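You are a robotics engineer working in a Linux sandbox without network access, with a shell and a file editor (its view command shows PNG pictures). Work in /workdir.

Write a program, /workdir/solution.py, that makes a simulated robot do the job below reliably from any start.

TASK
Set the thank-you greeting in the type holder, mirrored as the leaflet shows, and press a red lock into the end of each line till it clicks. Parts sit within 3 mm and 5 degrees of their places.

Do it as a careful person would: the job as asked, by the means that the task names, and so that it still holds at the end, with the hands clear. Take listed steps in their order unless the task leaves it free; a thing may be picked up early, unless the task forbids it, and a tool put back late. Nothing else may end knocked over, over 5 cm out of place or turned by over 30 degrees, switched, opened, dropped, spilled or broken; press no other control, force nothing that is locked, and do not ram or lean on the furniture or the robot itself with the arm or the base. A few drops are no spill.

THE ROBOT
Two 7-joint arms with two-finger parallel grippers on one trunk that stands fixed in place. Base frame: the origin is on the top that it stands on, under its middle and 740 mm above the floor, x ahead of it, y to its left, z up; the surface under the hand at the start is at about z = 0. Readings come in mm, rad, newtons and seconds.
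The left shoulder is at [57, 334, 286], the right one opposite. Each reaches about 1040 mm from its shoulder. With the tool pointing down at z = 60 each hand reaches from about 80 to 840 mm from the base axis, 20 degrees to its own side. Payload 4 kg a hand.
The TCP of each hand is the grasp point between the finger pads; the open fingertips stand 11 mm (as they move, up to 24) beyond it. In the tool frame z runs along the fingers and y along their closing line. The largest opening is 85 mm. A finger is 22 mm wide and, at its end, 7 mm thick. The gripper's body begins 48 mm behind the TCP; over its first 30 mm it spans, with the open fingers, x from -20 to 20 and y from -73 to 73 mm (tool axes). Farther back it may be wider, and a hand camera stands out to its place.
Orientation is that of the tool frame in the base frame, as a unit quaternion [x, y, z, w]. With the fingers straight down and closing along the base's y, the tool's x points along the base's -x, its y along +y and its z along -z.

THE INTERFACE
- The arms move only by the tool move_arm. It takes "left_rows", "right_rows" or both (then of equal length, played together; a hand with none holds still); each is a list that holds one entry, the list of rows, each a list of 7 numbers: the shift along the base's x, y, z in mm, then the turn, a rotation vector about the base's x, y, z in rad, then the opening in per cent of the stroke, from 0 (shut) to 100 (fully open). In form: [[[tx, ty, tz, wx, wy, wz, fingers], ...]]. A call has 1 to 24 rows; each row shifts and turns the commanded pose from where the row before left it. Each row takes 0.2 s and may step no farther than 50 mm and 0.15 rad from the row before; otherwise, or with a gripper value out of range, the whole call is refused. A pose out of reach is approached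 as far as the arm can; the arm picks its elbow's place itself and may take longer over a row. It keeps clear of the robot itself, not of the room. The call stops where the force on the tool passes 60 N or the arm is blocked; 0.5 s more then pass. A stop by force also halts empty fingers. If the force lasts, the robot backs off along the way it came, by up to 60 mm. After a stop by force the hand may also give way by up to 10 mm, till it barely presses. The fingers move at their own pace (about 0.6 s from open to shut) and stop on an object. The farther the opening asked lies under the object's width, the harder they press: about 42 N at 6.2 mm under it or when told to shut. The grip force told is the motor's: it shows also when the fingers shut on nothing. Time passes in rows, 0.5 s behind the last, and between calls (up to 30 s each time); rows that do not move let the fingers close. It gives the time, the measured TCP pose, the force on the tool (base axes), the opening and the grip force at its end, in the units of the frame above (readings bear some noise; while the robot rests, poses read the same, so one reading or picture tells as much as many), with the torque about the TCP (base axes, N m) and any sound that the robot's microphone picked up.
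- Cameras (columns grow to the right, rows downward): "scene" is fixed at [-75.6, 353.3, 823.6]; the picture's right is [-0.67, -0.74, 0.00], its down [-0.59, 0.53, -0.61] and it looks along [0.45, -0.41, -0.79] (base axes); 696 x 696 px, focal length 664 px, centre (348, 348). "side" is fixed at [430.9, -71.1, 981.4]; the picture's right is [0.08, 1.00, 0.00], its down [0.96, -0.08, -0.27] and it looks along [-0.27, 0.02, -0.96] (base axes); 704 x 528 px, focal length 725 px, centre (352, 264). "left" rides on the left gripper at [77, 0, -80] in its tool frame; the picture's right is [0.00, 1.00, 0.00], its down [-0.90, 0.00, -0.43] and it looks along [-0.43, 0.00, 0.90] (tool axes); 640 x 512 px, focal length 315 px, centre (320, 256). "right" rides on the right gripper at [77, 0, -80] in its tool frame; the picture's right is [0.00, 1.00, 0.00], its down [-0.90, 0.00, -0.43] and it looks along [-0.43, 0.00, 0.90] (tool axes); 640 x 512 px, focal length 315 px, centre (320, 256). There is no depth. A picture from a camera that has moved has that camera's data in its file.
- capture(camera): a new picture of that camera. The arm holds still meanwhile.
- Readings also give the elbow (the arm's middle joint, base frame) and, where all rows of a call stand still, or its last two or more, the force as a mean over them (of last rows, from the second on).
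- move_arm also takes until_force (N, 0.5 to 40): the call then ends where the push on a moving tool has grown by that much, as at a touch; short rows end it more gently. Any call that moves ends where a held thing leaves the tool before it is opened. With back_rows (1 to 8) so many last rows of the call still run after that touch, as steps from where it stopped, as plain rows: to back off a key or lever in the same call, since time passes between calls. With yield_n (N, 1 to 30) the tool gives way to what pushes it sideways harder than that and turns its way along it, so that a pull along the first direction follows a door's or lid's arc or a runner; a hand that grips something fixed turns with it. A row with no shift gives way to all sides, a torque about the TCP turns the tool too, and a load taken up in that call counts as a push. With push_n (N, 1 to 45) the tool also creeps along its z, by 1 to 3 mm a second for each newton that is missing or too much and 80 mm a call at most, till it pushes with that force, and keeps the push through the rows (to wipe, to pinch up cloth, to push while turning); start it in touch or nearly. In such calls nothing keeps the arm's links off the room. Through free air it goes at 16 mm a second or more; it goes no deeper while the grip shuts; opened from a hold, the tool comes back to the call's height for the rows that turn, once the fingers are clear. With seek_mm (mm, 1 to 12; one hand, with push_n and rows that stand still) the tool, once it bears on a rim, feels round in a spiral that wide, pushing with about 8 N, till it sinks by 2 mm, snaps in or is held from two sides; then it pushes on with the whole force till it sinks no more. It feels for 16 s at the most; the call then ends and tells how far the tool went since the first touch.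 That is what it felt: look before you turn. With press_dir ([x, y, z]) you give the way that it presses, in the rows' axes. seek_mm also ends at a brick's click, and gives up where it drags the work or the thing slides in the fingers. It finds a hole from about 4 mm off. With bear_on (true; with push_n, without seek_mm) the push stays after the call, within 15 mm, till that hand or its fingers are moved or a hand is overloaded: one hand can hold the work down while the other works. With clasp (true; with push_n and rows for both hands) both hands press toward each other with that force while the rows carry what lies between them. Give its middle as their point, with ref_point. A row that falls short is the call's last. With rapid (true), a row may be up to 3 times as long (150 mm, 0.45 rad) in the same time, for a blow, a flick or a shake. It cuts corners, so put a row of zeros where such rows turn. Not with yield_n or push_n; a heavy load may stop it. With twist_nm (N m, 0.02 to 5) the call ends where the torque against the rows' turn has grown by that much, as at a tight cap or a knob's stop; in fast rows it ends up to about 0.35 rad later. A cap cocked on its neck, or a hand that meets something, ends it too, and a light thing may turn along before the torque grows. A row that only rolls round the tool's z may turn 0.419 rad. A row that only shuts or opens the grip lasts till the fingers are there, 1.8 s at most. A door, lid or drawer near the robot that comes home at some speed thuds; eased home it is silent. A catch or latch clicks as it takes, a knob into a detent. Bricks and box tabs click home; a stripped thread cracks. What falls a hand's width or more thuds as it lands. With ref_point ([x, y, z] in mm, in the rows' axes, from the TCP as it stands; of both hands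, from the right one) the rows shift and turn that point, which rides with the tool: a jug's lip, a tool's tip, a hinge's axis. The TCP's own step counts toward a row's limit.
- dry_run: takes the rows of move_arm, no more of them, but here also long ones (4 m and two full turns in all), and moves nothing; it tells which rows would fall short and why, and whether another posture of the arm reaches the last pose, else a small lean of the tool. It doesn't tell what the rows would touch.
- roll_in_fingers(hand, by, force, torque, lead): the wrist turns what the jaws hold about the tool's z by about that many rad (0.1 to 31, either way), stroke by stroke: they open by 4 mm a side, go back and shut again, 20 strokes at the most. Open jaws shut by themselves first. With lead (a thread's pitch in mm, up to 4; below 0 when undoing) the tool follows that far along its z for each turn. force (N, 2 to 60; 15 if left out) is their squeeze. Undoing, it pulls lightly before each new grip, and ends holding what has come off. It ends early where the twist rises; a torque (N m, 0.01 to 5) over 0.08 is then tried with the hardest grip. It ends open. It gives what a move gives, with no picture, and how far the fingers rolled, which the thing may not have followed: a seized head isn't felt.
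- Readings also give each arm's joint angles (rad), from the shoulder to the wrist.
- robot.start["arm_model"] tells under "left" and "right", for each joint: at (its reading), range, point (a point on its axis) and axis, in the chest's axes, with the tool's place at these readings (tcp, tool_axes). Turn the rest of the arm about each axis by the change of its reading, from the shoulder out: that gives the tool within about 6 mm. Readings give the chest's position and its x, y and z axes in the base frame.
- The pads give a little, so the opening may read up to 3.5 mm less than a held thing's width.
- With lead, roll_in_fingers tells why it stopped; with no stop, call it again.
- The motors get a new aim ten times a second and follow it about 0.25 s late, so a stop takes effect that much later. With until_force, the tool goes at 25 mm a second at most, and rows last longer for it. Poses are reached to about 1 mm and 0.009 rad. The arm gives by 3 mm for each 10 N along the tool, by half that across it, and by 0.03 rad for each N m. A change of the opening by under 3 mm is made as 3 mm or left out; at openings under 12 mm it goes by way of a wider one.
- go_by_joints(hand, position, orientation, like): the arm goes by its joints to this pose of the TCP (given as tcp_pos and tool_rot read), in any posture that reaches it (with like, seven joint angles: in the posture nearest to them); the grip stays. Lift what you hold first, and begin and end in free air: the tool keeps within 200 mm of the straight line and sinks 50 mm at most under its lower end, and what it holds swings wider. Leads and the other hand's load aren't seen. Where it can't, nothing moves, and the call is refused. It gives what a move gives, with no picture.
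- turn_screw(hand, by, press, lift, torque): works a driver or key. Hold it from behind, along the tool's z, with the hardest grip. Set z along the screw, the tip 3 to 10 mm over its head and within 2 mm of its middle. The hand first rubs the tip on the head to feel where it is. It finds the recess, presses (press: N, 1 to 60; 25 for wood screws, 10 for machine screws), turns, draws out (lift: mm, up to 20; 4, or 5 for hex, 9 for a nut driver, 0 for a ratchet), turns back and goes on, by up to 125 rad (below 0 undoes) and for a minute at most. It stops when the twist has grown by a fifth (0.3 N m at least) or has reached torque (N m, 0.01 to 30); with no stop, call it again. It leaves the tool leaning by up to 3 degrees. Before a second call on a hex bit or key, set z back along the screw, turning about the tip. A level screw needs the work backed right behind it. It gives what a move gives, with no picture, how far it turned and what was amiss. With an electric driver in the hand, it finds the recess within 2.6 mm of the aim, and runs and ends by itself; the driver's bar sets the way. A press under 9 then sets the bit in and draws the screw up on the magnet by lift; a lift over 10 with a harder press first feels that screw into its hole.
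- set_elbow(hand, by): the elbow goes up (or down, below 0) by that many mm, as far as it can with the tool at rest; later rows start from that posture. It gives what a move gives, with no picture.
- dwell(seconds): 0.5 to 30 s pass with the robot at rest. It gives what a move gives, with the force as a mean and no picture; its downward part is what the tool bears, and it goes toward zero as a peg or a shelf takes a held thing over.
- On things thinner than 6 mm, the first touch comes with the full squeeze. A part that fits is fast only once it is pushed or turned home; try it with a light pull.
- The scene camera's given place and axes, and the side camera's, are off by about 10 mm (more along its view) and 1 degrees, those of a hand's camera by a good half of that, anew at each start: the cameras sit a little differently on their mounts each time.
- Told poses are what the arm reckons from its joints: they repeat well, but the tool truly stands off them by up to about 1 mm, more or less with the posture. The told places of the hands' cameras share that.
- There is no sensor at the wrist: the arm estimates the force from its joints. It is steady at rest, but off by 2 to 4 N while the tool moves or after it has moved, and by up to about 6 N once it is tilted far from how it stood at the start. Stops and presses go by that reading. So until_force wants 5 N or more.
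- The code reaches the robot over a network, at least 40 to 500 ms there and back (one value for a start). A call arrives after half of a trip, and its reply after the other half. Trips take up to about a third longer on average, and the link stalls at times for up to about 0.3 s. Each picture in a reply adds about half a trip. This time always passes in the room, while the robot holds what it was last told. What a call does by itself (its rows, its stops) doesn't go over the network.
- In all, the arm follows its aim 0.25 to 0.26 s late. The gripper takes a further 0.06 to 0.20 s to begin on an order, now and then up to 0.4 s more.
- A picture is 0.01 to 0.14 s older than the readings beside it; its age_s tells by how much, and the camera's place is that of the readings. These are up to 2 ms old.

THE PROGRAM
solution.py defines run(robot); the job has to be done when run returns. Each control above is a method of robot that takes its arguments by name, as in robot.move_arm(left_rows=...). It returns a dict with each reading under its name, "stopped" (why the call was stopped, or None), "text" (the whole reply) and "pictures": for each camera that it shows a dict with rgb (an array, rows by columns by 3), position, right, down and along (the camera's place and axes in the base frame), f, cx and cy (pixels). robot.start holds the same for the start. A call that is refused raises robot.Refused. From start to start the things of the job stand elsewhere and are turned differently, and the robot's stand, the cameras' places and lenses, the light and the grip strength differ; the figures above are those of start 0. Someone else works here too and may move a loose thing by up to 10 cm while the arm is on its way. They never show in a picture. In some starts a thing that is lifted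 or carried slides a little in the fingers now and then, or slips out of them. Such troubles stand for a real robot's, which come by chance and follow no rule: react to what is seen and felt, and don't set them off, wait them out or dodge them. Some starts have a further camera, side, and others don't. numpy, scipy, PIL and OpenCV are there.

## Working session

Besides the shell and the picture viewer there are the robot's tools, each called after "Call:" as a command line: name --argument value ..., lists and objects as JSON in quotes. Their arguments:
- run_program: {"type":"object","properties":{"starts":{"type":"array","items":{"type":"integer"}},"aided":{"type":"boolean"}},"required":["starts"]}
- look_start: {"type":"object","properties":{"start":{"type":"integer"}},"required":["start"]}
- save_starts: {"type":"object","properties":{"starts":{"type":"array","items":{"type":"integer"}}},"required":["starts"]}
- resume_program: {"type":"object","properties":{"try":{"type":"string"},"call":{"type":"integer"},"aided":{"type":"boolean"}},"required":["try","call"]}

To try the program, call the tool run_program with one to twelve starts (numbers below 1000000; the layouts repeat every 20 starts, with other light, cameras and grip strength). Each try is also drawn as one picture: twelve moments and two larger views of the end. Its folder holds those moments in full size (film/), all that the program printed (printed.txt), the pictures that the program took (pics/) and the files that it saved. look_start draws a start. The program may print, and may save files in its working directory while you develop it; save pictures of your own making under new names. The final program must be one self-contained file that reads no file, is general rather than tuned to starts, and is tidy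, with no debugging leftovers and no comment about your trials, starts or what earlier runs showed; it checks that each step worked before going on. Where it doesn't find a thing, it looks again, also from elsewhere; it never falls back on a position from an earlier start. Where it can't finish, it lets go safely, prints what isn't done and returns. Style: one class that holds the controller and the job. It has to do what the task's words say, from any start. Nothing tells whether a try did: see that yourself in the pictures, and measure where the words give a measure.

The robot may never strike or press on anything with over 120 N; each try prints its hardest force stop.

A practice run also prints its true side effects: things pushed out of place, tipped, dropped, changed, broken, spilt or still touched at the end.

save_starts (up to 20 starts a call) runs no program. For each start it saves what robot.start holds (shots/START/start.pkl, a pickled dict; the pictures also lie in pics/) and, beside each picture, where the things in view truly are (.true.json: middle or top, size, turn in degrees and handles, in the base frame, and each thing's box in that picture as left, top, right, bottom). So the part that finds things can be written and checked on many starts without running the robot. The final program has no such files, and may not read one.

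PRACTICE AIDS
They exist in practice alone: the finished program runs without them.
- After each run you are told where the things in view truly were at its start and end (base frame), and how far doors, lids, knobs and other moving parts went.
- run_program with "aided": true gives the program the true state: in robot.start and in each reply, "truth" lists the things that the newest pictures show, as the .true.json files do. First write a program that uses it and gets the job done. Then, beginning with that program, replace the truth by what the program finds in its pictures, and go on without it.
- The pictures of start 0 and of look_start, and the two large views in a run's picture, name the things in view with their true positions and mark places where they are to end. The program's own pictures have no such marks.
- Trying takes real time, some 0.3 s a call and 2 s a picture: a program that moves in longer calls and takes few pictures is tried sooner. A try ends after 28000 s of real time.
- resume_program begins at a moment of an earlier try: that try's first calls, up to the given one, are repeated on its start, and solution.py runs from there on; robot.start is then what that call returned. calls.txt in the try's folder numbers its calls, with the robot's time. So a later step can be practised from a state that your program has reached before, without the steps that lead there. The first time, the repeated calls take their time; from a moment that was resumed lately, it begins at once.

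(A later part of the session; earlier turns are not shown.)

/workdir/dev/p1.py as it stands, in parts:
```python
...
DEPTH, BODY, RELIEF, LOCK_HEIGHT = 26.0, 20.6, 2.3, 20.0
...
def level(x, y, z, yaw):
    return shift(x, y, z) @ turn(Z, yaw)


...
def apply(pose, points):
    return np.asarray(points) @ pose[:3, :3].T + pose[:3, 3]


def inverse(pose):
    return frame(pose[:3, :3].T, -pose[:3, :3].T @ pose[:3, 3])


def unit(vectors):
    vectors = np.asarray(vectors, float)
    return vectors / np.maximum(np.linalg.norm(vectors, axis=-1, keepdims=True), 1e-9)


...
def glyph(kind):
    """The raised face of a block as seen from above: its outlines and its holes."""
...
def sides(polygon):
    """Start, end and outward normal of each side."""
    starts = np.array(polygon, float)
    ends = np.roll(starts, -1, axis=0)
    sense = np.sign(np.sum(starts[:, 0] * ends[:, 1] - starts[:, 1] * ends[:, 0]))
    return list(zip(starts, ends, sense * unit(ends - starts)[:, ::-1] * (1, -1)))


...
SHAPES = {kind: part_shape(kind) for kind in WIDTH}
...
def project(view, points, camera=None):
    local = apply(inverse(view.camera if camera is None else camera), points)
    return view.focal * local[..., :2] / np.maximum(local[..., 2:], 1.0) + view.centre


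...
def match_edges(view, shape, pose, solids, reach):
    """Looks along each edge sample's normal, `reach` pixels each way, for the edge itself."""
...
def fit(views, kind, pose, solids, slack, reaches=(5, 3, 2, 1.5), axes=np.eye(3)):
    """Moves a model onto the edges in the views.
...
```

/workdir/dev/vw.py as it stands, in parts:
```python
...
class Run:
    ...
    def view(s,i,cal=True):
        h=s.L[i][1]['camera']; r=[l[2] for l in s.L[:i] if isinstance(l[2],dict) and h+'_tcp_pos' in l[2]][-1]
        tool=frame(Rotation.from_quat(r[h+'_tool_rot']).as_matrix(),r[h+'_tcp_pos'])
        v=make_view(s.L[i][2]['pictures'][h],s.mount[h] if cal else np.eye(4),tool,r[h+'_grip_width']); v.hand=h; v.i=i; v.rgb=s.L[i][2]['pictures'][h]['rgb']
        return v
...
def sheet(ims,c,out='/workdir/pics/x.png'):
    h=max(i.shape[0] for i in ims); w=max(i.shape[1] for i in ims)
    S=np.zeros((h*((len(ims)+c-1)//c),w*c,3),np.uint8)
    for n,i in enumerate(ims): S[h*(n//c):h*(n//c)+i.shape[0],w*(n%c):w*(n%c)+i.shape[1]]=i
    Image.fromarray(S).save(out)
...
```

```bash
cd /workdir && cat dev/tail.py dev/vw.py dev/replay.py dev/lg.py tl.py; cat runs/008_start0/notes.txt | head -150
```

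```text
# ======================= development only
import pickle as _pk, time as _tm, traceback as _tb
_plain_run = run
class _Rec:
    def __init__(s, r):
        s.r, s.start, s.Refused, s.log = r, r.start, r.Refused, [('start', {}, {k: v for k, v in r.start.items() if k != 'pictures'})]
        s.t = 0
    def __getattr__(s, name):
        def call(**kw):
            try:
                o = getattr(s.r, name)(**kw)
            except s.Refused as e:
                s.log.append((name, kw, str(e))); _note('REFUSED', name, str(e)[:200]); raise
            s.t = o.get('time_s', s.t)
            s.log.append((name, kw, o))
            if name == 'dry_run' and 'every row' not in o['text']: _note('dry:', o['text'][:260].replace('\n', ' | '))
            if name == 'move_arm':
                if o['stopped'] and 'as much as was asked' not in o['stopped']: _note('STOP', o['stopped'][:200])
                if o.get('heard'): _note('heard', o['heard'], [o[h + '_ft_force'] for h in HANDS])
                if 'out of reach' in o['text']: _note('SHORT', [l for l in o['text'].split('\n') if 'reach' in l][0][:200])
            return o
        return call
_R = None
_LOG = []
def _note(*a):
    _LOG.append('[%d %.0fs] ' % (len(_R.log) - 1, _R.t) + ' '.join(str(x) for x in a))
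def _p(T): return '(%.1f %.1f %.1f y%.1f t%.1f)' % (*T[:3, 3], bearing(T[:, 0]), tilt(T))
def _f(f): return '%s%s s%.2f o%.2f l%.2f' % (f.kind, _p(f.pose), f.support, f.overall, getattr(f, 'score', f.overall) - f.overall)
def _wrap(name, before=None, after=None):
    old = getattr(Typesetter, name)
    def new(self, *a, **k):
        if before: before(self, *a, **k)
        r = old(self, *a, **k)
        if after: after(self, r, *a, **k)
        return r
    new.__name__ = name
    setattr(Typesetter, name, new)
def _six(T): return np.round(np.r_[T[:3, 3], rotation_between(np.eye(4), T)], 2).tolist()
_wrap('calibrate', after=lambda s, r: _note('calibrated', s.hand, _six(s.mount[s.hand]), _p(s.holder.pose)))
_wrap('survey', after=lambda s, r, v: _note('survey', s.hand, *['\n      ' + _f(p) + d for L, d in ((s.boards, ''), (s.loose, ''), (s.doubtful, ' ?')) for p in L if hasattr(p, 'matches') and p.matches[0].view is v]))
_wrap('plan', after=lambda s, m, slot: _note('PLAN', slot.kind, m.hand, m.part.kind, _p(m.pose), '->', 'slot' if m.slot else _p(m.target), 'pitch', m.grip.pitch, 'cost %.0f' % m.cost, 'roll %.0f %.0f' % (roll(m.hand, m.pose @ m.grip.pose), roll(m.hand, m.target @ m.grip.pose))))
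_M = []
_ls = least_squares
def least_squares(f, x):
    r = _ls(f, x); _note('residuals', np.round(r.fun.reshape(-1, 6), 1).tolist()); return r
_wrap('match', after=lambda s, r, *a: _M.append(r))
_wrap('confirm', before=lambda s, v, p, **k: (_M.clear(), _note('  confirm', p.kind, _p(p.pose))), after=lambda s, r, v, p, **k: _note('      ->', *[_f(m) for m in _M], 'in holder', _six(inverse(s.holder.pose) @ p.pose) if distance(s.holder.pose, p.pose) < 95 else ''))
_G = []
_wrap('check_held', before=lambda s, v: (_M.clear(), _G.append(s.held.grip)), after=lambda s, r, v: _note('  held', len(_M), _f(max(_M, key=lambda m: m.score)), 'change', _six(inverse(s.held.grip) @ _G[-1])))
_wrap('track_holder', after=lambda s, r, v: _note('  holder', r, _f(s.holder) if r else ''))
_wrap('lower', after=lambda s, r, g, *a: _note('  lower %.1f' % r, 'xy', np.round((s.tool() - g)[:2, 3], 1), 'touch' if s.reading['stopped'] else ''))
_wrap('set_fingers', after=lambda s, r, o: _note('  fingers', o, s.opening(), s.reading[s.hand + '_ft_force']))
def run(robot):
    global _R
    _R = _Rec(robot)
    global print
    _print = print
    print = lambda *a: (_note('PRINT', *a), _print('[%d]' % (len(_R.log) - 1), *a))
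    t = _tm.process_time()
    try:
        _plain_run(_R)
    except Exception:
        _note(_tb.format_exc()); _print(_tb.format_exc()[-600:])
    finally:
        _print('cpu %.0f s, sim %.0f s, calls %d' % (_tm.process_time() - t, _R.t, len(_R.log)))
        open('notes.txt', 'w').write('\n'.join(_LOG) + '\n')
        if type(robot).__name__ != 'Replay':
            for _, _, o in _R.log:
                if isinstance(o, dict):
                    for p in o.get('pictures', {}).values():
                        p['rgb'] = cv2.imencode('.png', np.asarray(p['rgb'], np.uint8))[1]
            _pk.dump(_R.log, open('log.pkl', 'wb'))
import sys,re,glob,time; sys.path.insert(0,'/workdir/dev')
from replay import *
from PIL import Image
np.set_printoptions(suppress=True,precision=2,linewidth=200)
G={'__name__':'sol'}
exec(compile(''.join(open('/workdir/dev/'+f).read() for f in('p1.py','p2.py')),'/workdir/solution.py','exec'),G)
globals().update({k:v for k,v in G.items() if not k.startswith('__') and k not in('run',)})
def P(T): return '(%.1f %.1f %.1f y%.1f t%.1f)' % (*T[:3, 3], bearing(T[:, 0] if abs(T[2,0])<.7 else -T[:,2]), tilt(T))
def F(f): return '%s%s s%.2f o%.2f l%.2f' % (f.kind, P(f.pose), f.support, f.overall, getattr(f, 'score', f.overall) - f.overall)
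class Run:
    def __init__(s,n):
        s.L=load(n); s.dir=glob.glob('/workdir/runs/%03d_*'%n)[0]; s.notes=open(s.dir+'/notes.txt').read()
        s.mount={h:twist(np.array(eval(m))) for h,m in re.findall(r'calibrated (\w+) (\[.*?\])',s.notes)}
        s.caps=[i for i,l in enumerate(s.L) if l[0]=='capture']
    def view(s,i,cal=True):
        h=s.L[i][1]['camera']; r=[l[2] for l in s.L[:i] if isinstance(l[2],dict) and h+'_tcp_pos' in l[2]][-1]
        tool=frame(Rotation.from_quat(r[h+'_tool_rot']).as_matrix(),r[h+'_tcp_pos'])
        v=make_view(s.L[i][2]['pictures'][h],s.mount[h] if cal else np.eye(4),tool,r[h+'_grip_width']); v.hand=h; v.i=i; v.rgb=s.L[i][2]['pictures'][h]['rgb']
        return v
def crop(v,point,fits=(),r=60,k=4,img=None):
    c=np.round(project(v,np.array(point,float))).astype(int)
    im=v.rgb if img is None else img
    if im.ndim==2: im=np.dstack([im.astype(np.uint8)*(255 if im.dtype==bool else 1)]*3)
    M=np.array([[k,0,-k*(c[0]-r)+(k-1)/2],[0,k,-k*(c[1]-r)+(k-1)/2]],float)
    im=cv2.warpAffine(np.ascontiguousarray(im),M,(2*r*k,2*r*k),flags=cv2.INTER_CUBIC)
    for f in fits:
        for m in f.matches:
            if m.view is v:
                for p,o,w in zip(project(v,apply(f.pose,m.points)),m.offset,m.weight):
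                    cv2.circle(im,tuple(np.round(M@np.r_[p,1]).astype(int).tolist()),1,(0,255,0) if abs(o)<.8 and w>.2 else (0,120,255),-1)
    im=np.ascontiguousarray(im[::-1,::-1]); cv2.putText(im,str(getattr(v,'i','')),(3,14),0,.5,(255,255,0),1)
    return im
def sheet(ims,c,out='/workdir/pics/x.png'):
    h=max(i.shape[0] for i in ims); w=max(i.shape[1] for i in ims)
    S=np.zeros((h*((len(ims)+c-1)//c),w*c,3),np.uint8)
    for n,i in enumerate(ims): S[h*(n//c):h*(n//c)+i.shape[0],w*(n%c):w*(n%c)+i.shape[1]]=i
    Image.fromarray(S).save(out)
if __name__=='__main__':
    R=Run(int(sys.argv[1])); ims=[]
    for i in sys.argv[3:]:
        i=max(c for c in R.caps if c<=int(i)); im=np.ascontiguousarray(list(R.L[i][2]['pictures'].values())[0]['rgb'][::-1,::-1]); cv2.putText(im,str(i),(3,20),0,.7,(255,255,0),2); ims.append(im)
    sheet(ims,int(sys.argv[2]))
"""python3 dev/replay.py RUN : runs the present code on the recorded replies until it deviates"""
import sys,pickle,glob,os,cv2,numpy as np
def load(run):
    d=glob.glob('/workdir/runs/%03d_*'%int(run))[0]
    L=pickle.load(open(d+'/log.pkl','rb'))
    for _,_,o in L:
        if isinstance(o,dict):
            for p in o.get('pictures',{}).values(): p['rgb']=cv2.imdecode(p['rgb'],1)
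    return L
class Deviates(BaseException): pass
class Replay:
    class Refused(Exception): pass
    def __init__(s,L,stop=None): s.L=L; s.i=0; s.start=L[0][2]; s.stop=stop
    def __getattr__(s,name):
        def call(**kw):
            s.i+=1
            if s.i>=len(s.L) or s.L[s.i][0]!=name or (s.stop and s.i>s.stop): raise Deviates(s.i,name)
            o=s.L[s.i][2]
            if isinstance(o,str): raise s.Refused(o)
            return o
        return call
def module():
    g={'__name__':'sol'}
    exec(compile(''.join(open('/workdir/dev/'+f).read() for f in('p1.py','p2.py','tail.py')),'/workdir/solution.py','exec'),g)
    return g
if __name__=='__main__':
    L=load(sys.argv[1]); g=module(); os.chdir('/tmp')
    try: g['run'](Replay(L,int(sys.argv[2]) if len(sys.argv)>2 else None))
    except Deviates as e: print('deviates',e)
import sys,pickle,numpy as np,glob
d=glob.glob('runs/%03d_*'%int(sys.argv[1]))[0] if sys.argv[1].isdigit() else sys.argv[1]
L=pickle.load(open(d+'/log.pkl','rb'))
for i in range(int(sys.argv[2]),min(len(L),int(sys.argv[3])+1)):
    n,kw,o=L[i]
    if isinstance(o,str): print(i,n,'REFUSED',o); continue
    h=[k[:-5] for k in kw if k.endswith('_rows')]
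    if n=='move_arm':
        h=h[0]; r=np.array(kw[h+'_rows'][0])
        print(i,h,len(r),np.round(r[:,:3].sum(0),1),np.round(np.degrees(r[:,3:6].sum(0)),1),round(r[0,6]),'->',o[h+'_tcp_pos'],'F',o[h+'_ft_force'],'w',o[h+'_grip_width'],np.round(np.degrees(o[h+'_joint angles'])).astype(int).tolist(),o[h+'_elbow'],(o['stopped'] or '')[:70])
        if len(sys.argv)>4: print(o['text'])
    else: print(i,n,{k:v for k,v in kw.items() if 'rows' not in k},o['text'][:300] if n=='dry_run' else '')
import json,glob,pickle,numpy as np
def truth(s):
    d={}
    out=[]
    for f in glob.glob(f'shots/{s}/pics/*.true.json'):
        for t in json.load(open(f))['things']:
            k=(t['name'],tuple(t['centre']))
            if k not in d:
                d[k]=t; out.append(t)
    return out
if __name__=='__main__':
  for s in range(20):
    st=pickle.load(open(f'shots/{s}/start.pkl','rb'))
    print('==',s,list(st['pictures']),st['left_tcp_pos'],st['right_tcp_pos'],st['chest position'])
    for t in sorted(truth(s),key=lambda t:t['name']):
        print('  ',t['name'],t['centre'],t['size'],t['yaw'],t['tilt'],t['foot_top_z'], {k:v for k,v in t.items() if k not in('name','centre','size','yaw','tilt','foot_top_z','box')})
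[19 32s] residuals [[0.3, -0.0, 0.5, 0.6, 0.6, -0.2], [-0.5, 0.2, -0.1, -0.6, 0.4, 0.1], [0.2, 0.2, -0.4, -0.9, 0.4, -0.1], [0.2, -0.1, 0.5, 0.1, -0.1, 0.0], [-0.2, -0.2, -0.5, -0.7, 0.2, 0.2]]
[19 32s] calibrated left [-6.32, 3.07, 12.47, -0.96, -0.17, 0.37] (259.9 -66.6 0.0 y-81.8 t0.0)
[23 41s] survey left 
      board(281.5 153.4 0.0 y89.3 t0.0) s0.65 o0.70 l0.00 
      U(281.6 153.3 16.3 y-90.1 t0.0) s0.90 o0.89 l0.97 
      N(270.6 78.4 16.2 y86.9 t0.1) s0.85 o0.89 l0.95 
      O(333.7 152.8 16.3 y88.7 t0.0) s0.92 o0.87 l0.96 
      T(282.4 215.4 16.2 y-90.1 t0.0) s0.79 o0.87 l0.96 
      heart(332.8 90.7 16.2 y-90.0 t0.0) s0.88 o0.86 l0.96 
      K(345.2 193.7 16.3 y-96.2 t0.0) s0.76 o0.82 l0.95 
      lock(215.4 175.0 11.3 y9.6 t77.4) s0.50 o0.75 l1.00 
      lock(228.8 92.2 15.9 y89.0 t0.1) s0.57 o0.80 l1.00 
      lock(230.0 216.2 15.9 y88.1 t0.0) s0.59 o0.77 l1.00
[41 74s] residuals [[0.2, -0.1, -0.1, 0.0, -0.0, -0.0], [-0.8, 0.0, 0.1, -0.4, -0.1, -0.0], [0.2, -0.2, 0.2, 0.2, -0.2, -0.3], [0.1, -0.1, 0.3, 0.4, -0.2, 0.1], [0.3, 0.4, -0.3, 0.1, 0.4, 0.2]]
[41 74s] calibrated right [-2.42, 5.23, -3.75, 0.09, 0.57, 0.05] (261.2 -66.8 0.0 y-81.7 t0.0)
[45 84s] survey right 
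      board(285.7 -279.9 0.0 y90.1 t0.0) s0.75 o0.76 l0.00 
      border(233.9 -280.2 16.4 y-89.9 t0.0) s0.91 o0.91 l0.93 
      A(336.8 -232.0 16.4 y166.2 t0.0) s0.86 o0.89 l0.94 
      Y(284.0 -328.1 16.3 y-43.6 t0.1) s0.91 o0.86 l0.94 
      H(286.0 -280.0 16.3 y90.6 t0.1) s0.74 o0.81 l0.96 
      heart(282.0 -218.0 16.2 y164.7 t0.1) s0.65 o0.75 l0.97
[46 84s] PLAN T right T (282.4 215.4 16.2 y-90.1 t0.0) -> slot pitch 0 cost 20 roll 202 238
[48 91s]   confirm T (282.4 215.4 16.2 y-90.1 t0.0)
[48 91s]       -> T(284.3 215.3 15.9 y-90.2 t0.7) s0.86 o0.88 l0.90 in holder 
[50 96s]   lower 0.6 xy [0.3 0.2] 
[51 97s]   fingers 0 25.9 [2.2, -0.9, -0.6]
[54 102s]   held 1 T(309.7 -117.3 52.4 y-81.9 t1.1) s0.68 o0.74 l0.81 change [-0.39, -0.1, 0.74, 0.09, 1.11, -0.27]
[54 102s]   holder True holder(260.6 -66.7 0.0 y-81.4 t0.0) s0.75 o0.89 l0.00
[56 105s]   lower -0.2 xy [0.3 0.6] 
[59 108s]   lower -0.3 xy [0.2 0.1] touch
[61 111s]   fingers 30.0 29.6 [0.4, -0.9, -0.5]
[63 112s]   holder True holder(260.9 -66.9 0.1 y-81.6 t0.0) s0.83 o0.89 l0.00
[63 112s]   confirm T (310.3 -120.6 15.0 y-81.3 t0.2)
[63 112s]       -> T(310.3 -120.8 15.3 y-81.1 t0.4) s0.84 o0.88 l0.93 in holder [60.58, 41.07, 15.16, -0.41, -0.02, 0.49]
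[66 119s] PLAN H left H (286.0 -280.0 16.3 y-89.4 t0.1) -> slot pitch 0 cost 39 roll 160 158
[68 124s]   confirm H (286.0 -280.0 16.3 y-89.4 t0.1)
[68 124s] survey left 
      border(232.7 -280.1 17.0 y-89.9 t0.1) s0.90 o0.93 l0.90 
      H(331.9 -280.8 16.5 y90.2 t0.1) s0.70 o0.82 l0.94 
      heart(280.6 -217.1 16.3 y164.8 t0.1) s0.86 o0.84 l0.86 
      Y(282.6 -328.0 16.5 y-43.5 t0.2) s0.69 o0.71 l0.88
[68 124s] PRINT Trying again: the H is not where it was.
[70 127s] PLAN H left H (331.9 -280.8 16.5 y-89.8 t0.1) -> slot pitch 0 cost 10 roll 156 158
[72 128s]   confirm H (331.9 -280.8 16.5 y-89.8 t0.1)
[72 128s]       -> H(331.7 -281.1 17.1 y-89.6 t0.5) s0.78 o0.84 l0.92 in holder 
[74 132s]   lower 0.2 xy [-1.  -0.3] 
[75 133s]   fingers 0 25.9 [-0.2, -1.9, -0.6]
[78 137s]   held 18 H(304.6 -93.3 51.2 y-81.7 t0.2) s0.63 o0.69 l0.80 change [-0.1, 0.77, 0.21, 0.05, 0.12, 0.16]
[78 137s]   holder True holder(259.9 -66.7 0.3 y-81.8 t0.0) s0.85 o0.85 l0.00
[80 140s]   lower 0.4 xy [-0.4 -0.3] 
[84 144s]   lower 1.7 xy [-0.2  0.4] touch
[86 147s]   fingers 30.0 29.6 [-1.5, 0.1, 1.0]
[88 148s]   holder True holder(260.1 -66.6 0.3 y-81.9 t0.0) s0.83 o0.84 l0.00
[88 148s]   confirm H (305.6 -96.4 17.0 y-81.7 t0.1)
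[88 148s]       -> H(306.0 -95.0 16.3 y-81.9 t0.6) s0.82 o0.86 l0.92 in holder [34.62, 41.41, 16.05, -0.12, 0.56, -0.04]
[89 148s] PLAN A left A (336.8 -232.0 16.4 y166.2 t0.0) -> slot pitch 0 cost 19 roll 50 157
[91 153s]   confirm A (336.8 -232.0 16.4 y166.2 t0.0)
[91 153s]       -> A(335.5 -231.9 17.0 y166.4 t0.4) s0.74 o0.79 l0.88 in holder 
[93 156s]   lower 0.2 xy [-0.8  0.5] 
[94 158s]   fingers 0 25.9 [0.2, -2.6, 0.3]
[97 162s]   held 18 A(302.0 -66.1 52.2 y-81.9 t0.6) s0.56 o0.64 l0.74 change [0.0, 0.0, 0.0, 0.0, 0.0, 0.0]
[97 162s]   holder True holder(260.1 -66.7 0.2 y-81.9 t0.1) s0.84 o0.85 l0.00
[99 166s]   lower -0.0 xy [-0.2  0.1] 
[101 168s]   lower 1.7 xy [0.3 0.4] touch
[103 171s]   fingers 30.0 29.6 [0.9, -1.4, 0.4]
[105 172s]   holder True holder(260.1 -66.8 -0.0 y-81.9 t0.1) s0.86 o0.86 l0.00
[105 172s]   confirm A (302.4 -69.5 17.2 y-81.8 t0.4)
[105 172s]       -> A(302.3 -69.6 17.9 y-82.2 t1.0) s0.75 o0.81 l0.93 in holder [8.75, 41.33, 17.96, 0.23, 0.92, -0.32]
[106 172s] PLAN A left A (302.3 -69.6 17.9 y-82.2 t1.0) -> slot pitch 0 cost 0 roll 157 157
[108 174s]   confirm A (302.3 -69.6 17.9 y-82.2 t1.0)
[108 174s]       -> A(302.0 -69.4 17.9 y-82.3 t1.4) s0.72 o0.81 l0.93 in holder [8.54, 41.12, 17.99, 0.44, 1.29, -0.45]
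[110 178s]   lower 0.2 xy [ 0.2 -1.1] 
[111 179s]   fingers 0 25.9 [-0.5, -0.1, 1.5]
[114 181s]   held 18 A(301.9 -67.0 51.3 y-81.9 t1.3) s0.55 o0.65 l0.73 change [0.0, 0.0, 0.0, 0.0, 0.0, 0.0]
[114 181s]   holder True holder(260.2 -66.8 0.2 y-81.8 t0.1) s0.87 o0.87 l0.00
[116 184s]   lower 0.4 xy [ 0.6 -0.3] 
[118 186s]   lower 2.7 xy [-0.3 -0. ] touch
[120 189s]   fingers 30.0 29.6 [-0.1, 0.7, 0.9]
[122 190s]   holder True holder(260.2 -66.7 0.4 y-81.9 t0.2) s0.86 o0.86 l0.00
[122 190s]   confirm A (301.7 -69.3 18.2 y-81.9 t0.7)
[122 190s]       -> A(301.8 -69.4 18.1 y-81.8 t1.1) s0.68 o0.77 l0.93 in holder [8.53, 40.75, 17.84, -0.3, 0.88, 0.09]
[123 190s] PLAN A left A (301.8 -69.4 18.1 y-81.8 t1.1) -> slot pitch 0 cost 0 roll 157 157
[125 193s]   confirm A (301.8 -69.4 18.1 y-81.8 t1.1)
[125 193s]       -> A(301.6 -69.6 17.7 y-81.9 t1.3) s0.70 o0.78 l0.94 in holder [8.75, 40.54, 17.44, -0.02, 1.24, 0.02]
[127 196s]   lower 0.1 xy [-0.2 -0.5] 
[128 197s]   fingers 0 25.9 [0.1, -0.4, 1.0]
[131 200s]   held 18 A(301.5 -66.9 51.4 y-81.9 t2.2) s0.52 o0.65 l0.72 change [0.0, 0.0, 0.0, 0.0, 0.0, 0.0]
[131 200s]   holder True holder(260.3 -66.7 0.1 y-81.9 t0.2) s0.87 o0.88 l0.00
[133 202s]   lower -0.2 xy [-0.   0.2] 
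[134 204s]   lower 2.9 xy [-0.4 -0.4] touch
[136 207s]   fingers 30.0 29.6 [-0.4, -1.6, 1.4]
[138 208s]   holder True holder(260.1 -66.9 0.1 y-81.9 t0.2) s0.85 o0.86 l0.00
[138 208s]   confirm A (302.4 -69.3 18.0 y-81.9 t0.2)
[138 208s]       -> A(302.5 -69.6 18.1 y-82.2 t1.0) s0.71 o0.78 l0.93 in holder [8.57, 41.64, 18.12, 0.27, 0.87, -0.29]
[139 208s] PLAN A left A (302.5 -69.6 18.1 y-82.2 t1.0) -> slot pitch 0 cost 0 roll 157 157
[141 210s]   confirm A (302.5 -69.6 18.1 y-82.2 t1.0)
[141 210s]       -> A(302.5 -69.1 17.8 y-82.2 t1.5) s0.67 o0.76 l0.93 in holder [8.1, 41.64, 17.87, 0.37, 1.34, -0.35]
[143 213s]   lower -0.0 xy [-0.9 -0.3] 
[144 214s]   fingers 0 25.9 [-0.8, -1.6, 0.3]
[147 217s]   held 18 A(301.5 -66.4 51.0 y-82.1 t1.3) s0.61 o0.67 l0.74 change [0.0, 0.0, 0.0, 0.0, 0.0, 0.0]
[147 217s]   holder True holder(260.0 -66.7 0.2 y-81.9 t0.2) s0.86 o0.88 l0.00
[149 220s]   lower 0.5 xy [ 0.  -0.8] 
[153 224s]   lower 2.9 xy [-0.1  0.3] touch
[155 227s]   fingers 30.0 29.6 [-0.8, -0.5, -0.1]
[157 228s]   holder True holder(260.0 -66.6 0.2 y-81.9 t0.2) s0.84 o0.85 l0.00
[157 228s]   confirm A (301.9 -69.3 18.2 y-82.1 t0.3)
[157 228s]       -> A(302.5 -69.7 18.8 y-82.3 t0.6) s0.72 o0.80 l0.93 in holder [9.03, 41.52, 18.76, 0.25, 0.51, -0.41]
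[158 228s] PLAN A left A (302.5 -69.7 18.8 y-82.3 t0.6) -> slot pitch 0 cost 0 roll 157 157
[160 231s]   confirm A (302.5 -69.7 18.8 y-82.3 t0.6)
[160 231s]       -> A(302.5 -69.8 18.7 y-82.4 t0.9) s0.72 o0.81 l0.93 in holder [9.12, 41.59, 18.73, 0.39, 0.75, -0.55]
[162 234s]   lower 0.4 xy [ 0.1 -0.3] 
[163 235s]   fingers 0 25.9 [0.4, 0.1, 1.3]
[166 237s]   held 18 A(301.1 -65.4 50.1 y-81.9 t0.5) s0.60 o0.68 l0.74 change [0.0, 0.0, 0.0, 0.0, 0.0, 0.0]
[166 237s]   holder True holder(259.9 -66.6 0.3 y-81.9 t0.2) s0.85 o0.87 l0.00
[168 240s]   lower 0.2 xy [1.  0.4] 
[170 243s]   lower 3.7 xy [-0.4  0.2] touch
[172 245s]   fingers 30.0 29.6 [-1.0, 0.1, -0.1]
[174 246s]   holder True holder(260.1 -66.6 -0.0 y-81.9 t0.2) s0.85 o0.86 l0.00
[174 246s]   confirm A (301.6 -69.8 18.9 y-81.8 t0.3)
[174 246s]       -> A(301.9 -69.8 18.6 y-81.7 t0.6) s0.61 o0.75 l0.93 in holder [9.06, 40.87, 18.72, -0.0, 0.48, 0.14]
[175 246s] PLAN A left A (301.9 -69.8 18.6 y-81.7 t0.6) -> slot pitch 0 cost 0 roll 157 157
[177 249s]   confirm A (301.9 -69.8 18.6 y-81.7 t0.6)
[177 249s]       -> A(301.8 -69.6 18.4 y-82.0 t1.0) s0.64 o0.77 l0.93 in holder [8.78, 40.8, 18.53, 0.11, 0.87, -0.15]
[179 252s]   lower -0.2 xy [-0.6  0.2] 
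[180 253s]   fingers 0 25.9 [-0.6, 0.5, 0.5]
[183 256s]   held 18 A(302.3 -65.9 51.9 y-81.5 t1.1) s0.53 o0.62 l0.73 change [0.0, 0.0, 0.0, 0.0, 0.0, 0.0]
[183 256s]   holder True holder(260.2 -66.8 0.3 y-81.9 t0.2) s0.86 o0.88 l0.00
[185 259s]   lower 0.2 xy [-0.6 -0.6] 
[189 263s]   lower 3.2 xy [-0.7  0.2] touch
[191 266s]   fingers 30.0 29.6 [-1.5, -0.7, -0.9]
[193 267s]   holder True holder(259.9 -66.6 0.1 y-81.9 t0.3) s0.85 o0.86 l0.00
[193 267s]   confirm A (302.1 -69.2 18.6 y-82.3 t0.5)
[193 267s]       -> A(302.5 -69.4 18.2 y-82.3 t0.9) s0.72 o0.79 l0.93 in holder [8.72, 41.74, 18.29, 0.28, 0.77, -0.45]
[193 267s] PRINT Trying again: the A is still not in its place.
[195 268s] PLAN A left A (302.5 -69.4 18.2 y-82.3 t0.9) -> slot pitch 0 cost 0 roll 157 157
[197 270s]   confirm A (302.5 -69.4 18.2 y-82.3 t0.9)
[197 270s]       -> A(302.4 -69.6 17.8 y-82.3 t1.4) s0.68 o0.76 l0.93 in holder [8.85, 41.55, 17.89, 0.42, 1.26, -0.39]
[199 274s]   lower 0.3 xy [ 0.6 -0.4] 
[200 275s]   fingers 0 25.9 [-0.1, -1.3, 2.1]
[203 277s]   held 18 A(301.6 -66.4 51.4 y-81.8 t2.1) s0.57 o0.65 l0.72 change [0.0, 0.0, 0.0, 0.0, 0.0, 0.0]
[203 277s]   holder True holder(260.1 -66.8 0.3 y-81.9 t0.3) s0.87 o0.88 l0.00
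[205 280s]   lower 0.2 xy [-0.4 -0.1] 
[206 281s]   lower 2.9 xy [ 0. -0.] touch
[208 284s]   fingers 30.0 29.6 [0.9, -1.5, 0.7]
[210 285s]   holder True holder(260.2 -66.7 0.3 y-81.9 t0.3) s0.85 o0.86 l0.00
[210 285s]   confirm A (301.7 -69.5 18.3 y-82.1 t0.2)
[210 285s]       -> A(301.9 -69.7 18.2 y-82.1 t0.9) s0.64 o0.78 l0.93 in holder [8.71, 40.85, 18.08, 0.01, 0.69, -0.18]
[211 285s] PLAN A left A (301.9 -69.7 18.2 y-82.1 t0.9) -> slot pitch 0 cost 0 roll 157 157
[213 287s]   confirm A (301.9 -69.7 18.2 y-82.1 t0.9)
```

```bash
cd /workdir && grep -n -B1 -- "->" runs/008_start0/notes.txt | grep -v PLAN | grep -- "->" | awk '{print $1,$4,$5,$6,$7,$8,$9,$10,$11}' | awk -F'[[( ]' '!seen[$3 int($4/10) int($5/10)]++' | head -50; cat dev/t4.py; ls runs/008_start0 | head
```

```text
25:[48 T(284.3 215.3 15.9 y-90.2 t0.7) s0.86 o0.88 l0.90
35:[63 T(310.3 -120.8 15.3 y-81.1 t0.4) s0.84 o0.88 l0.93
46:[72 H(331.7 -281.1 17.1 y-89.6 t0.5) s0.78 o0.84 l0.92
56:[88 H(306.0 -95.0 16.3 y-81.9 t0.6) s0.82 o0.86 l0.92
59:[91 A(335.5 -231.9 17.0 y166.4 t0.4) s0.74 o0.79 l0.88
69:[105 A(302.3 -69.6 17.9 y-82.2 t1.0) s0.75 o0.81 l0.93
177:[249 A(301.9 -70.0 18.3 y-82.2 t1.1) s0.68 o0.78 l0.93
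269:[375 N(271.1 79.2 16.3 y86.7 t0.7) s0.78 o0.82 l0.78
279:[391 N(297.3 -43.1 16.6 y-81.7 t0.5) s0.70 o0.76 l0.89
282:[395 K(345.8 194.1 16.2 y-95.8 t0.3) s0.74 o0.82 l0.87
292:[410 K(294.5 -16.9 16.3 y-82.2 t1.2) s0.68 o0.73 l0.92
295:[413 heart(333.2 91.2 16.5 y-90.3 t0.1) s0.86 o0.85 l0.94
305:[427 heart(267.6 -126.4 16.2 y-81.7 t0.2) s0.79 o0.80 l0.95
308:[430 Y(282.6 -327.9 16.7 y-43.7 t0.4) s0.79 o0.83 l0.88
318:[444 Y(263.8 -101.4 16.4 y-81.7 t0.7) s0.75 o0.78 l0.94
321:[447 O(334.3 153.1 16.5 y-90.2 t0.2) s0.89 o0.90 l0.89
331:[463 O(261.0 -73.5 16.1 y-82.0 t0.8) s0.76 o0.80 l0.94
334:[466 U(282.0 153.9 16.3 y-90.4 t0.3) s0.85 o0.87 l0.90
346:[487 U(256.7 -47.4 16.5 y-81.3 t0.7) s0.79 o0.84 l0.93
349:[490 heart(280.9 -217.7 16.5 y164.7 t0.3) s0.75 o0.80 l0.90
359:[504 heart(253.2 -22.7 16.7 y-81.9 t0.9) s0.77 o0.79 l0.95
362:[507 border(232.7 -279.8 16.9 y-90.0 t0.4) s0.92 o0.91 l0.86
372:[523 border(219.8 -80.5 16.5 y-81.9 t0.3) s0.90 o0.90 l0.83
375:[526 lock(229.3 93.1 14.0 y-90.9 t0.1) s0.83 o0.80 l0.97
389:[544 lock(232.2 216.2 15.6 y-90.8 t0.4) s0.80 o0.80 l1.00
410:[579 lock(280.2 104.5 15.5 y-60.2 t0.7) s0.75 o0.84 l1.00
445:[630 lock(279.8 105.5 15.5 y-60.0 t0.5) s0.77 o0.83 l1.00
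455:[645 lock(251.1 -2.6 16.7 y-82.0 t0.4) s0.81 o0.88 l1.00
464:[662 lock(218.3 175.7 12.8 y37.1 t90.3) s0.79 o0.84 l1.00
476:[678 lock(321.1 144.6 16.1 y-120.0 t0.5) s0.78 o0.75 l1.00
486:[691 lock(210.7 -7.5 17.0 y-81.7 t0.4) s0.78 o0.86 l1.00
from vw import *
R=Run(8); ims=[]
for i,k,p,y in ((91,'A',(335.5,-231.9,16.3),166.4),(105,'A',(302.3,-69.6,16.3),-82),(97,'A',(302,-66.1,52.2),-82),(395,'K',(345.8,194.1,16.3),-95.8),(401,'K',(293.2,-15.4,52.4),-82.3),(391,'N',(297.3,-43.1,16.3),-81.7),(430,'Y',(282.6,-327.9,16.3),-43.7),(72,'H',(331.7,-281.1,16.3),-89.6),(413,'heart',(333.2,91.2,16.3),-90.3)):
    v=R.view(i); f=fit([v],k,level(*p,y),[],(3,3,.1,.1,.1,3)); print(F(f)); ims+=[crop(v,p,[f],r=48,k=5)]
sheet(ims,3)
v=R.view(472); H=level(260.1,-66.7,0,-81.9); S=solids_of([Record(kind=s.kind,pose=H@s.pose) for s in make_slots()[:8]]+[Record(kind='U',pose=level(256.2,-44.9,52.5,-82))])
f=fit([v],'holder',H,S,(3,3,.7,.1,.1,2)); print(F(f))
sheet([crop(v,(256,-60,13),[f],r=250,k=2)],1,'pics/y.png')
calls.txt
film
film.png
log.pkl
notes.txt
pics
printed.txt
solution.py
```

```bash
cd /workdir && cat > dev/t5.py <<'E'
from vw import *
R=Run(8); ims=[]
L=[(48,'T',(284.3,215.3),-90.2),(63,'T',(310.3,-120.8),-81.1),(72,'H',(331.7,-281.1),-89.6),(88,'H',(306,-95),-81.9),(91,'A',(335.5,-231.9),166.4),(105,'A',(302.3,-69.6),-82),(375,'N',(271.1,79.2),86.7),(391,'N',(297.3,-43.1),-81.7),(395,'K',(345.8,194.1),-95.8),(410,'K',(294.5,-16.9),-82.2),(413,'heart',(333.2,91.2),-90.3),(427,'heart',(267.6,-126.4),-81.7),(430,'Y',(282.6,-327.9),-43.7),(444,'Y',(263.8,-101.4),-81.7),(447,'O',(334.3,153.1),-90.2),(466,'U',(282,153.9),-90.4)]
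K=9
for i,k,p,y in L:
    v=R.view(i); f=fit([v],k,level(*p,16.3,y),[],(3,3,.1,.1,.1,3))
    x,yy=np.meshgrid(np.arange(-17*K,17*K)/K,-np.arange(-17*K,17*K)/K)
    pts=apply(f.pose,np.stack([x,yy,0*x+BODY/2+RELIEF],-1))
    px=project(v,pts).astype(np.float32)
    im=cv2.remap(v.rgb,px[...,0],px[...,1],cv2.INTER_CUBIC)
    o,h=glyph(k)
    for poly in o+h: cv2.polylines(im,[np.round((np.array(poly)*(1,-1)+17)*K).astype(np.int32)],True,(0,255,0),1)
    e=apply(inverse(f.pose),v.camera[:3,3]); cv2.putText(im,'%d eye %d %d %d'%(i,*e),(3,14),0,.5,(255,255,0),1)
    ims.append(im)
sheet(ims,4)
E
python3 dev/t5.py
```

```text
(no output)
```

View /workdir/pics/x.png

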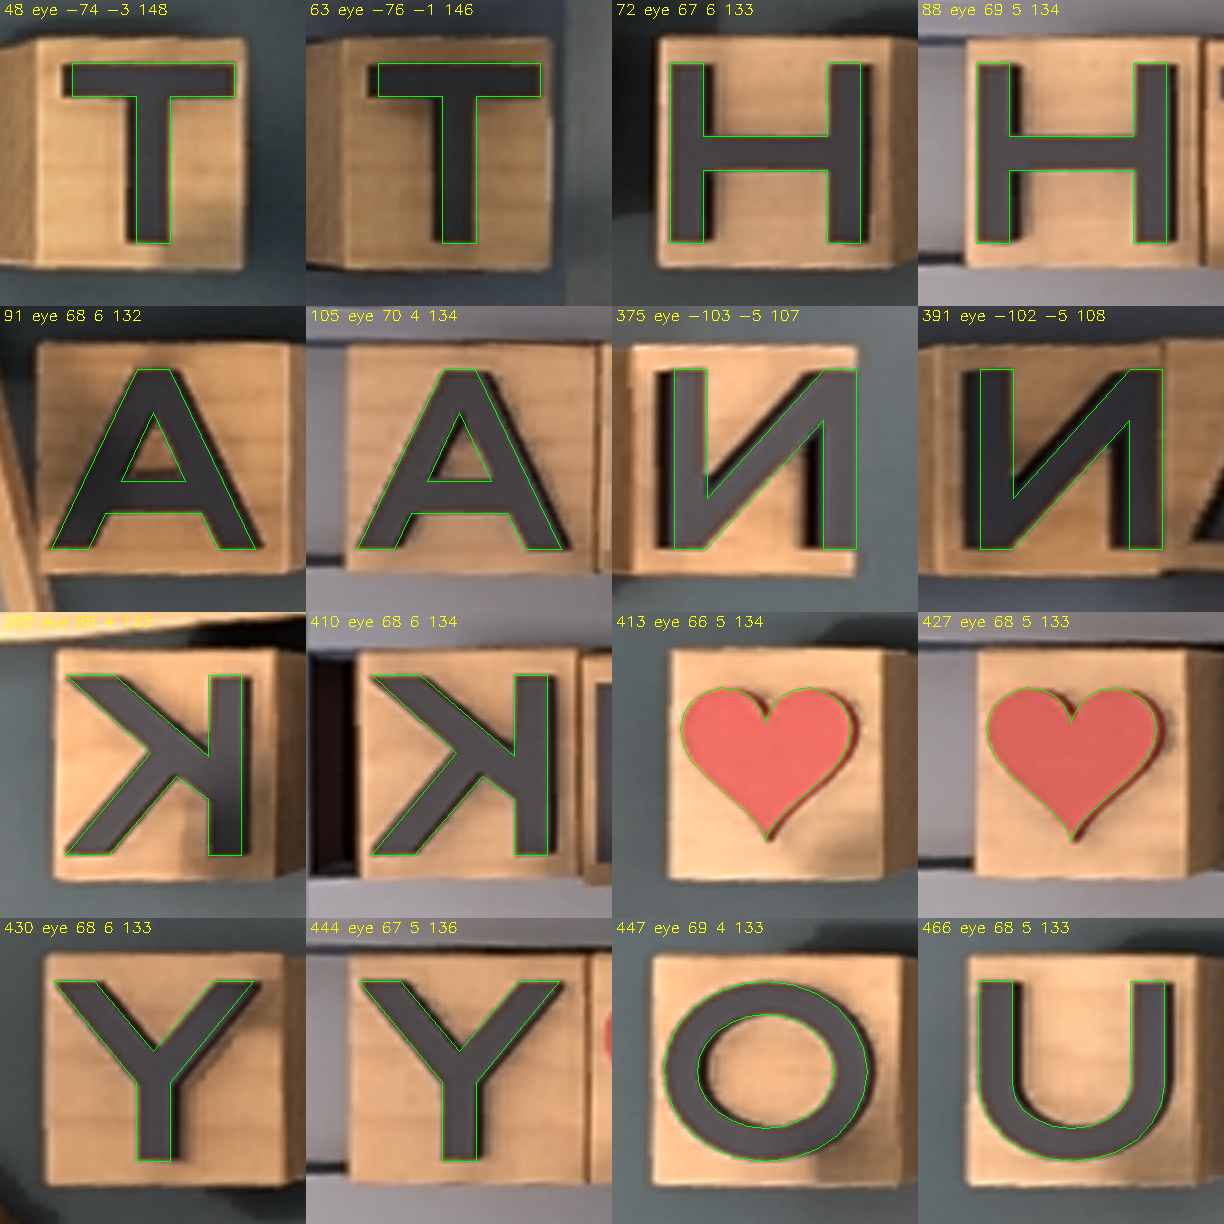

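```bash
cd /workdir && cat > dev/t6.py <<'E'
from vw import *
R=Run(8); ims=[]
L=[(91,'A',(335.5,-231.9),166.4),(105,'A',(302.3,-69.6),-82),(45,'A',(336.8,-232),166.2),(395,'K',(345.8,194.1),-95.8),(410,'K',(294.5,-16.9),-82.2),(23,'K',(345.2,193.7),-96.2)]
K=15
for i,k,p,y in L:
    v=R.view(i); f=fit([v],k,level(*p,16.3,y),[],(3,3,.1,.1,.1,3))
    x,yy=np.meshgrid(np.arange(-16*K,16*K)/K,-np.arange(-15*K,15*K)/K)
    pts=apply(f.pose,np.stack([x,yy,0*x+BODY/2+RELIEF],-1))
    px=project(v,pts).astype(np.float32)
    im=cv2.remap(v.rgb,px[...,0],px[...,1],cv2.INTER_CUBIC)
    o,h=glyph(k)
    for poly in o+h: cv2.polylines(im,[np.round((np.array(poly)*(1,-1)+(16,15))*K).astype(np.int32)],True,(0,255,0),1)
    ims.append(im)
    if i in(45,23): continue
    # per side offsets in mm
    m=match_edges(v,SHAPES[k],f.pose,[],3)
    for poly in o+h:
        for a,b,n in sides(poly):
            P2=m.points[:,:2]; t=(P2-a)@unit(b-a); d=abs((P2-a)@n)
            s=(d<.01)&(t>0)&(t<np.linalg.norm(b-a))&(m.points[:,2]>10)
            if s.any(): print(k,i,a,b,np.round(m.offset[s]*0.42,2),set(m.points[s,2].round(1)))
sheet(ims,3)
E
python3 dev/t6.py
```

```text
A 91 [ 1.8 10. ] [ 11.3 -10. ] [-0.07 -0.03 -0.05 -0.04 -0.02 -0.02 -0.02 -0.   -0.01  0.01  0.02] {np.float64(10.3)}
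A 91 [ 11.3 -10. ] [  7.2 -10. ] [-0.01 -0.01] {np.float64(12.6)}
A 91 [  7.2 -10. ] [ 5.3 -6. ] [-0.16 -0.14] {np.float64(12.6)}
A 91 [ 5.3 -6. ] [-5.3 -6. ] [-0.14 -0.08 -0.03 -0.04  0.  ] {np.float64(12.6)}
A 91 [-5.3 -6. ] [ -7.2 -10. ] [-0.53 -0.59] {np.float64(10.3)}
A 91 [ -7.2 -10. ] [-11.3 -10. ] [-0.15 -0.06] {np.float64(12.6)}
A 91 [-11.3 -10. ] [-1.8 10. ] [0.38 0.38 0.38 0.39 0.4  0.36 0.37 0.36 0.36 0.34 0.26] {np.float64(12.6)}
A 91 [-1.8 10. ] [ 1.8 10. ] [0.11 0.15] {np.float64(12.6)}
A 91 [0.  5.2] [ 3.6 -2.4] [-0.29 -0.1  -0.07 -0.19] {np.float64(12.6)}
A 91 [ 3.6 -2.4] [-3.6 -2.4] [ 0.17 -1.05  1.12  1.07] {np.float64(10.3)}
A 91 [-3.6 -2.4] [0.  5.2] [-0.55 -0.53 -0.49 -0.55] {np.float64(10.3)}
A 105 [ 1.8 10. ] [ 11.3 -10. ] [0.33 0.32 0.3  0.29 0.26 0.3  0.29 0.25 0.27 0.23 0.23] {np.float64(10.3)}
A 105 [ 11.3 -10. ] [  7.2 -10. ] [0.22 0.19] {np.float64(12.6)}
A 105 [  7.2 -10. ] [ 5.3 -6. ] [-0.28 -0.23] {np.float64(12.6)}
A 105 [ 5.3 -6. ] [-5.3 -6. ] [0.01 0.02 0.02 0.04 0.11] {np.float64(12.6)}
A 105 [-5.3 -6. ] [ -7.2 -10. ] [-0.18 -0.3 ] {np.float64(10.3)}
A 105 [ -7.2 -10. ] [-11.3 -10. ] [-0.05 -0.02] {np.float64(12.6)}
A 105 [-11.3 -10. ] [-1.8 10. ] [ 0.23  0.23  0.2   0.16  0.14  0.09  0.1   0.03  0.01 -0.02 -0.08] {np.float64(12.6)}
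A 105 [-1.8 10. ] [ 1.8 10. ] [-0.06 -0.07] {np.float64(12.6)}
A 105 [0.  5.2] [ 3.6 -2.4] [-1.05 -0.24 -0.31 -0.31] {np.float64(12.6)}
A 105 [ 3.6 -2.4] [-3.6 -2.4] [0.17 0.18 0.18 0.16] {np.float64(10.3)}
A 105 [-3.6 -2.4] [0.  5.2] [-0.14 -0.15 -0.1  -0.1 ] {np.float64(10.3)}
K 395 [-9.7 10. ] [-4.3 10. ] [0.1  0.11 0.05] {np.float64(12.6)}
K 395 [-4.3 10. ] [6.1 1. ] [-0.09 -0.07 -0.07 -0.05  0.    0.04 -0.01] {np.float64(10.3)}
K 395 [6.1 1. ] [ 6.1 10. ] [-1.05 -0.09 -0.15 -0.2 ] {np.float64(12.6)}
K 395 [ 6.1 10. ] [ 9.8 10. ] [-0.16 -0.04] {np.float64(12.6)}
K 395 [ 9.8 10. ] [  9.8 -10. ] [ 0.13  0.09  0.06  0.05  0.02 -0.   -0.02 -0.01 -0.06 -0.12] {np.float64(10.3)}
K 395 [  9.8 -10. ] [  6.1 -10. ] [0.   0.03] {np.float64(12.6)}
K 395 [  6.1 -10. ] [ 6.1 -3.8] [-0.04  0.03  0.01] {np.float64(12.6)}
K 395 [ 6.1 -3.8] [ 2.6 -1.2] [-0.02 -0.06] {np.float64(12.6)}
K 395 [ 2.6 -1.2] [ -5. -10.] [-0.57 -0.58 -0.58 -0.55 -0.58 -0.56] {np.float64(10.3)}
K 395 [ -5. -10.] [ -9.8 -10. ] [-0.01  0.04] {np.float64(12.6)}
K 395 [ -9.8 -10. ] [-0.3  1.3] [0.41 0.5  0.48 0.48 0.44 0.42 0.42] {np.float64(12.6)}
K 395 [-0.3  1.3] [-9.7 10. ] [-0.12 -0.06  0.04  0.1   0.17  0.28] {np.float64(12.6)}
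K 410 [-9.7 10. ] [-4.3 10. ] [-0.03 -0.06 -0.04] {np.float64(12.6)}
K 410 [-4.3 10. ] [6.1 1. ] [-0.27 -0.24 -0.17 -0.09 -0.05  0.03  0.04] {np.float64(10.3)}
K 410 [6.1 1. ] [ 6.1 10. ] [-1.05 -0.03 -0.02 -0.02] {np.float64(12.6)}
K 410 [ 6.1 10. ] [ 9.8 10. ] [0.16 0.14] {np.float64(12.6)}
K 410 [ 9.8 10. ] [  9.8 -10. ] [0.02 0.05 0.06 0.07 0.06 0.06 0.06 0.06 0.06 0.02] {np.float64(10.3)}
K 410 [  9.8 -10. ] [  6.1 -10. ] [-0.03 -0.02] {np.float64(12.6)}
K 410 [  6.1 -10. ] [ 6.1 -3.8] [-0.04 -0.04 -0.03] {np.float64(12.6)}
K 410 [ 6.1 -3.8] [ 2.6 -1.2] [-0.02 -0.07] {np.float64(12.6)}
K 410 [ 2.6 -1.2] [ -5. -10.] [-0.66 -0.61 -0.61 -0.59 -0.57 -0.57] {np.float64(10.3)}
K 410 [ -5. -10.] [ -9.8 -10. ] [-0.03  0.03] {np.float64(12.6)}
K 410 [ -9.8 -10. ] [-0.3  1.3] [0.41 0.52 0.53 0.53 0.54 0.56 0.53] {np.float64(12.6)}
K 410 [-0.3  1.3] [-9.7 10. ] [-0.04 -0.    0.12  0.2   0.3   0.44] {np.float64(12.6)}
```

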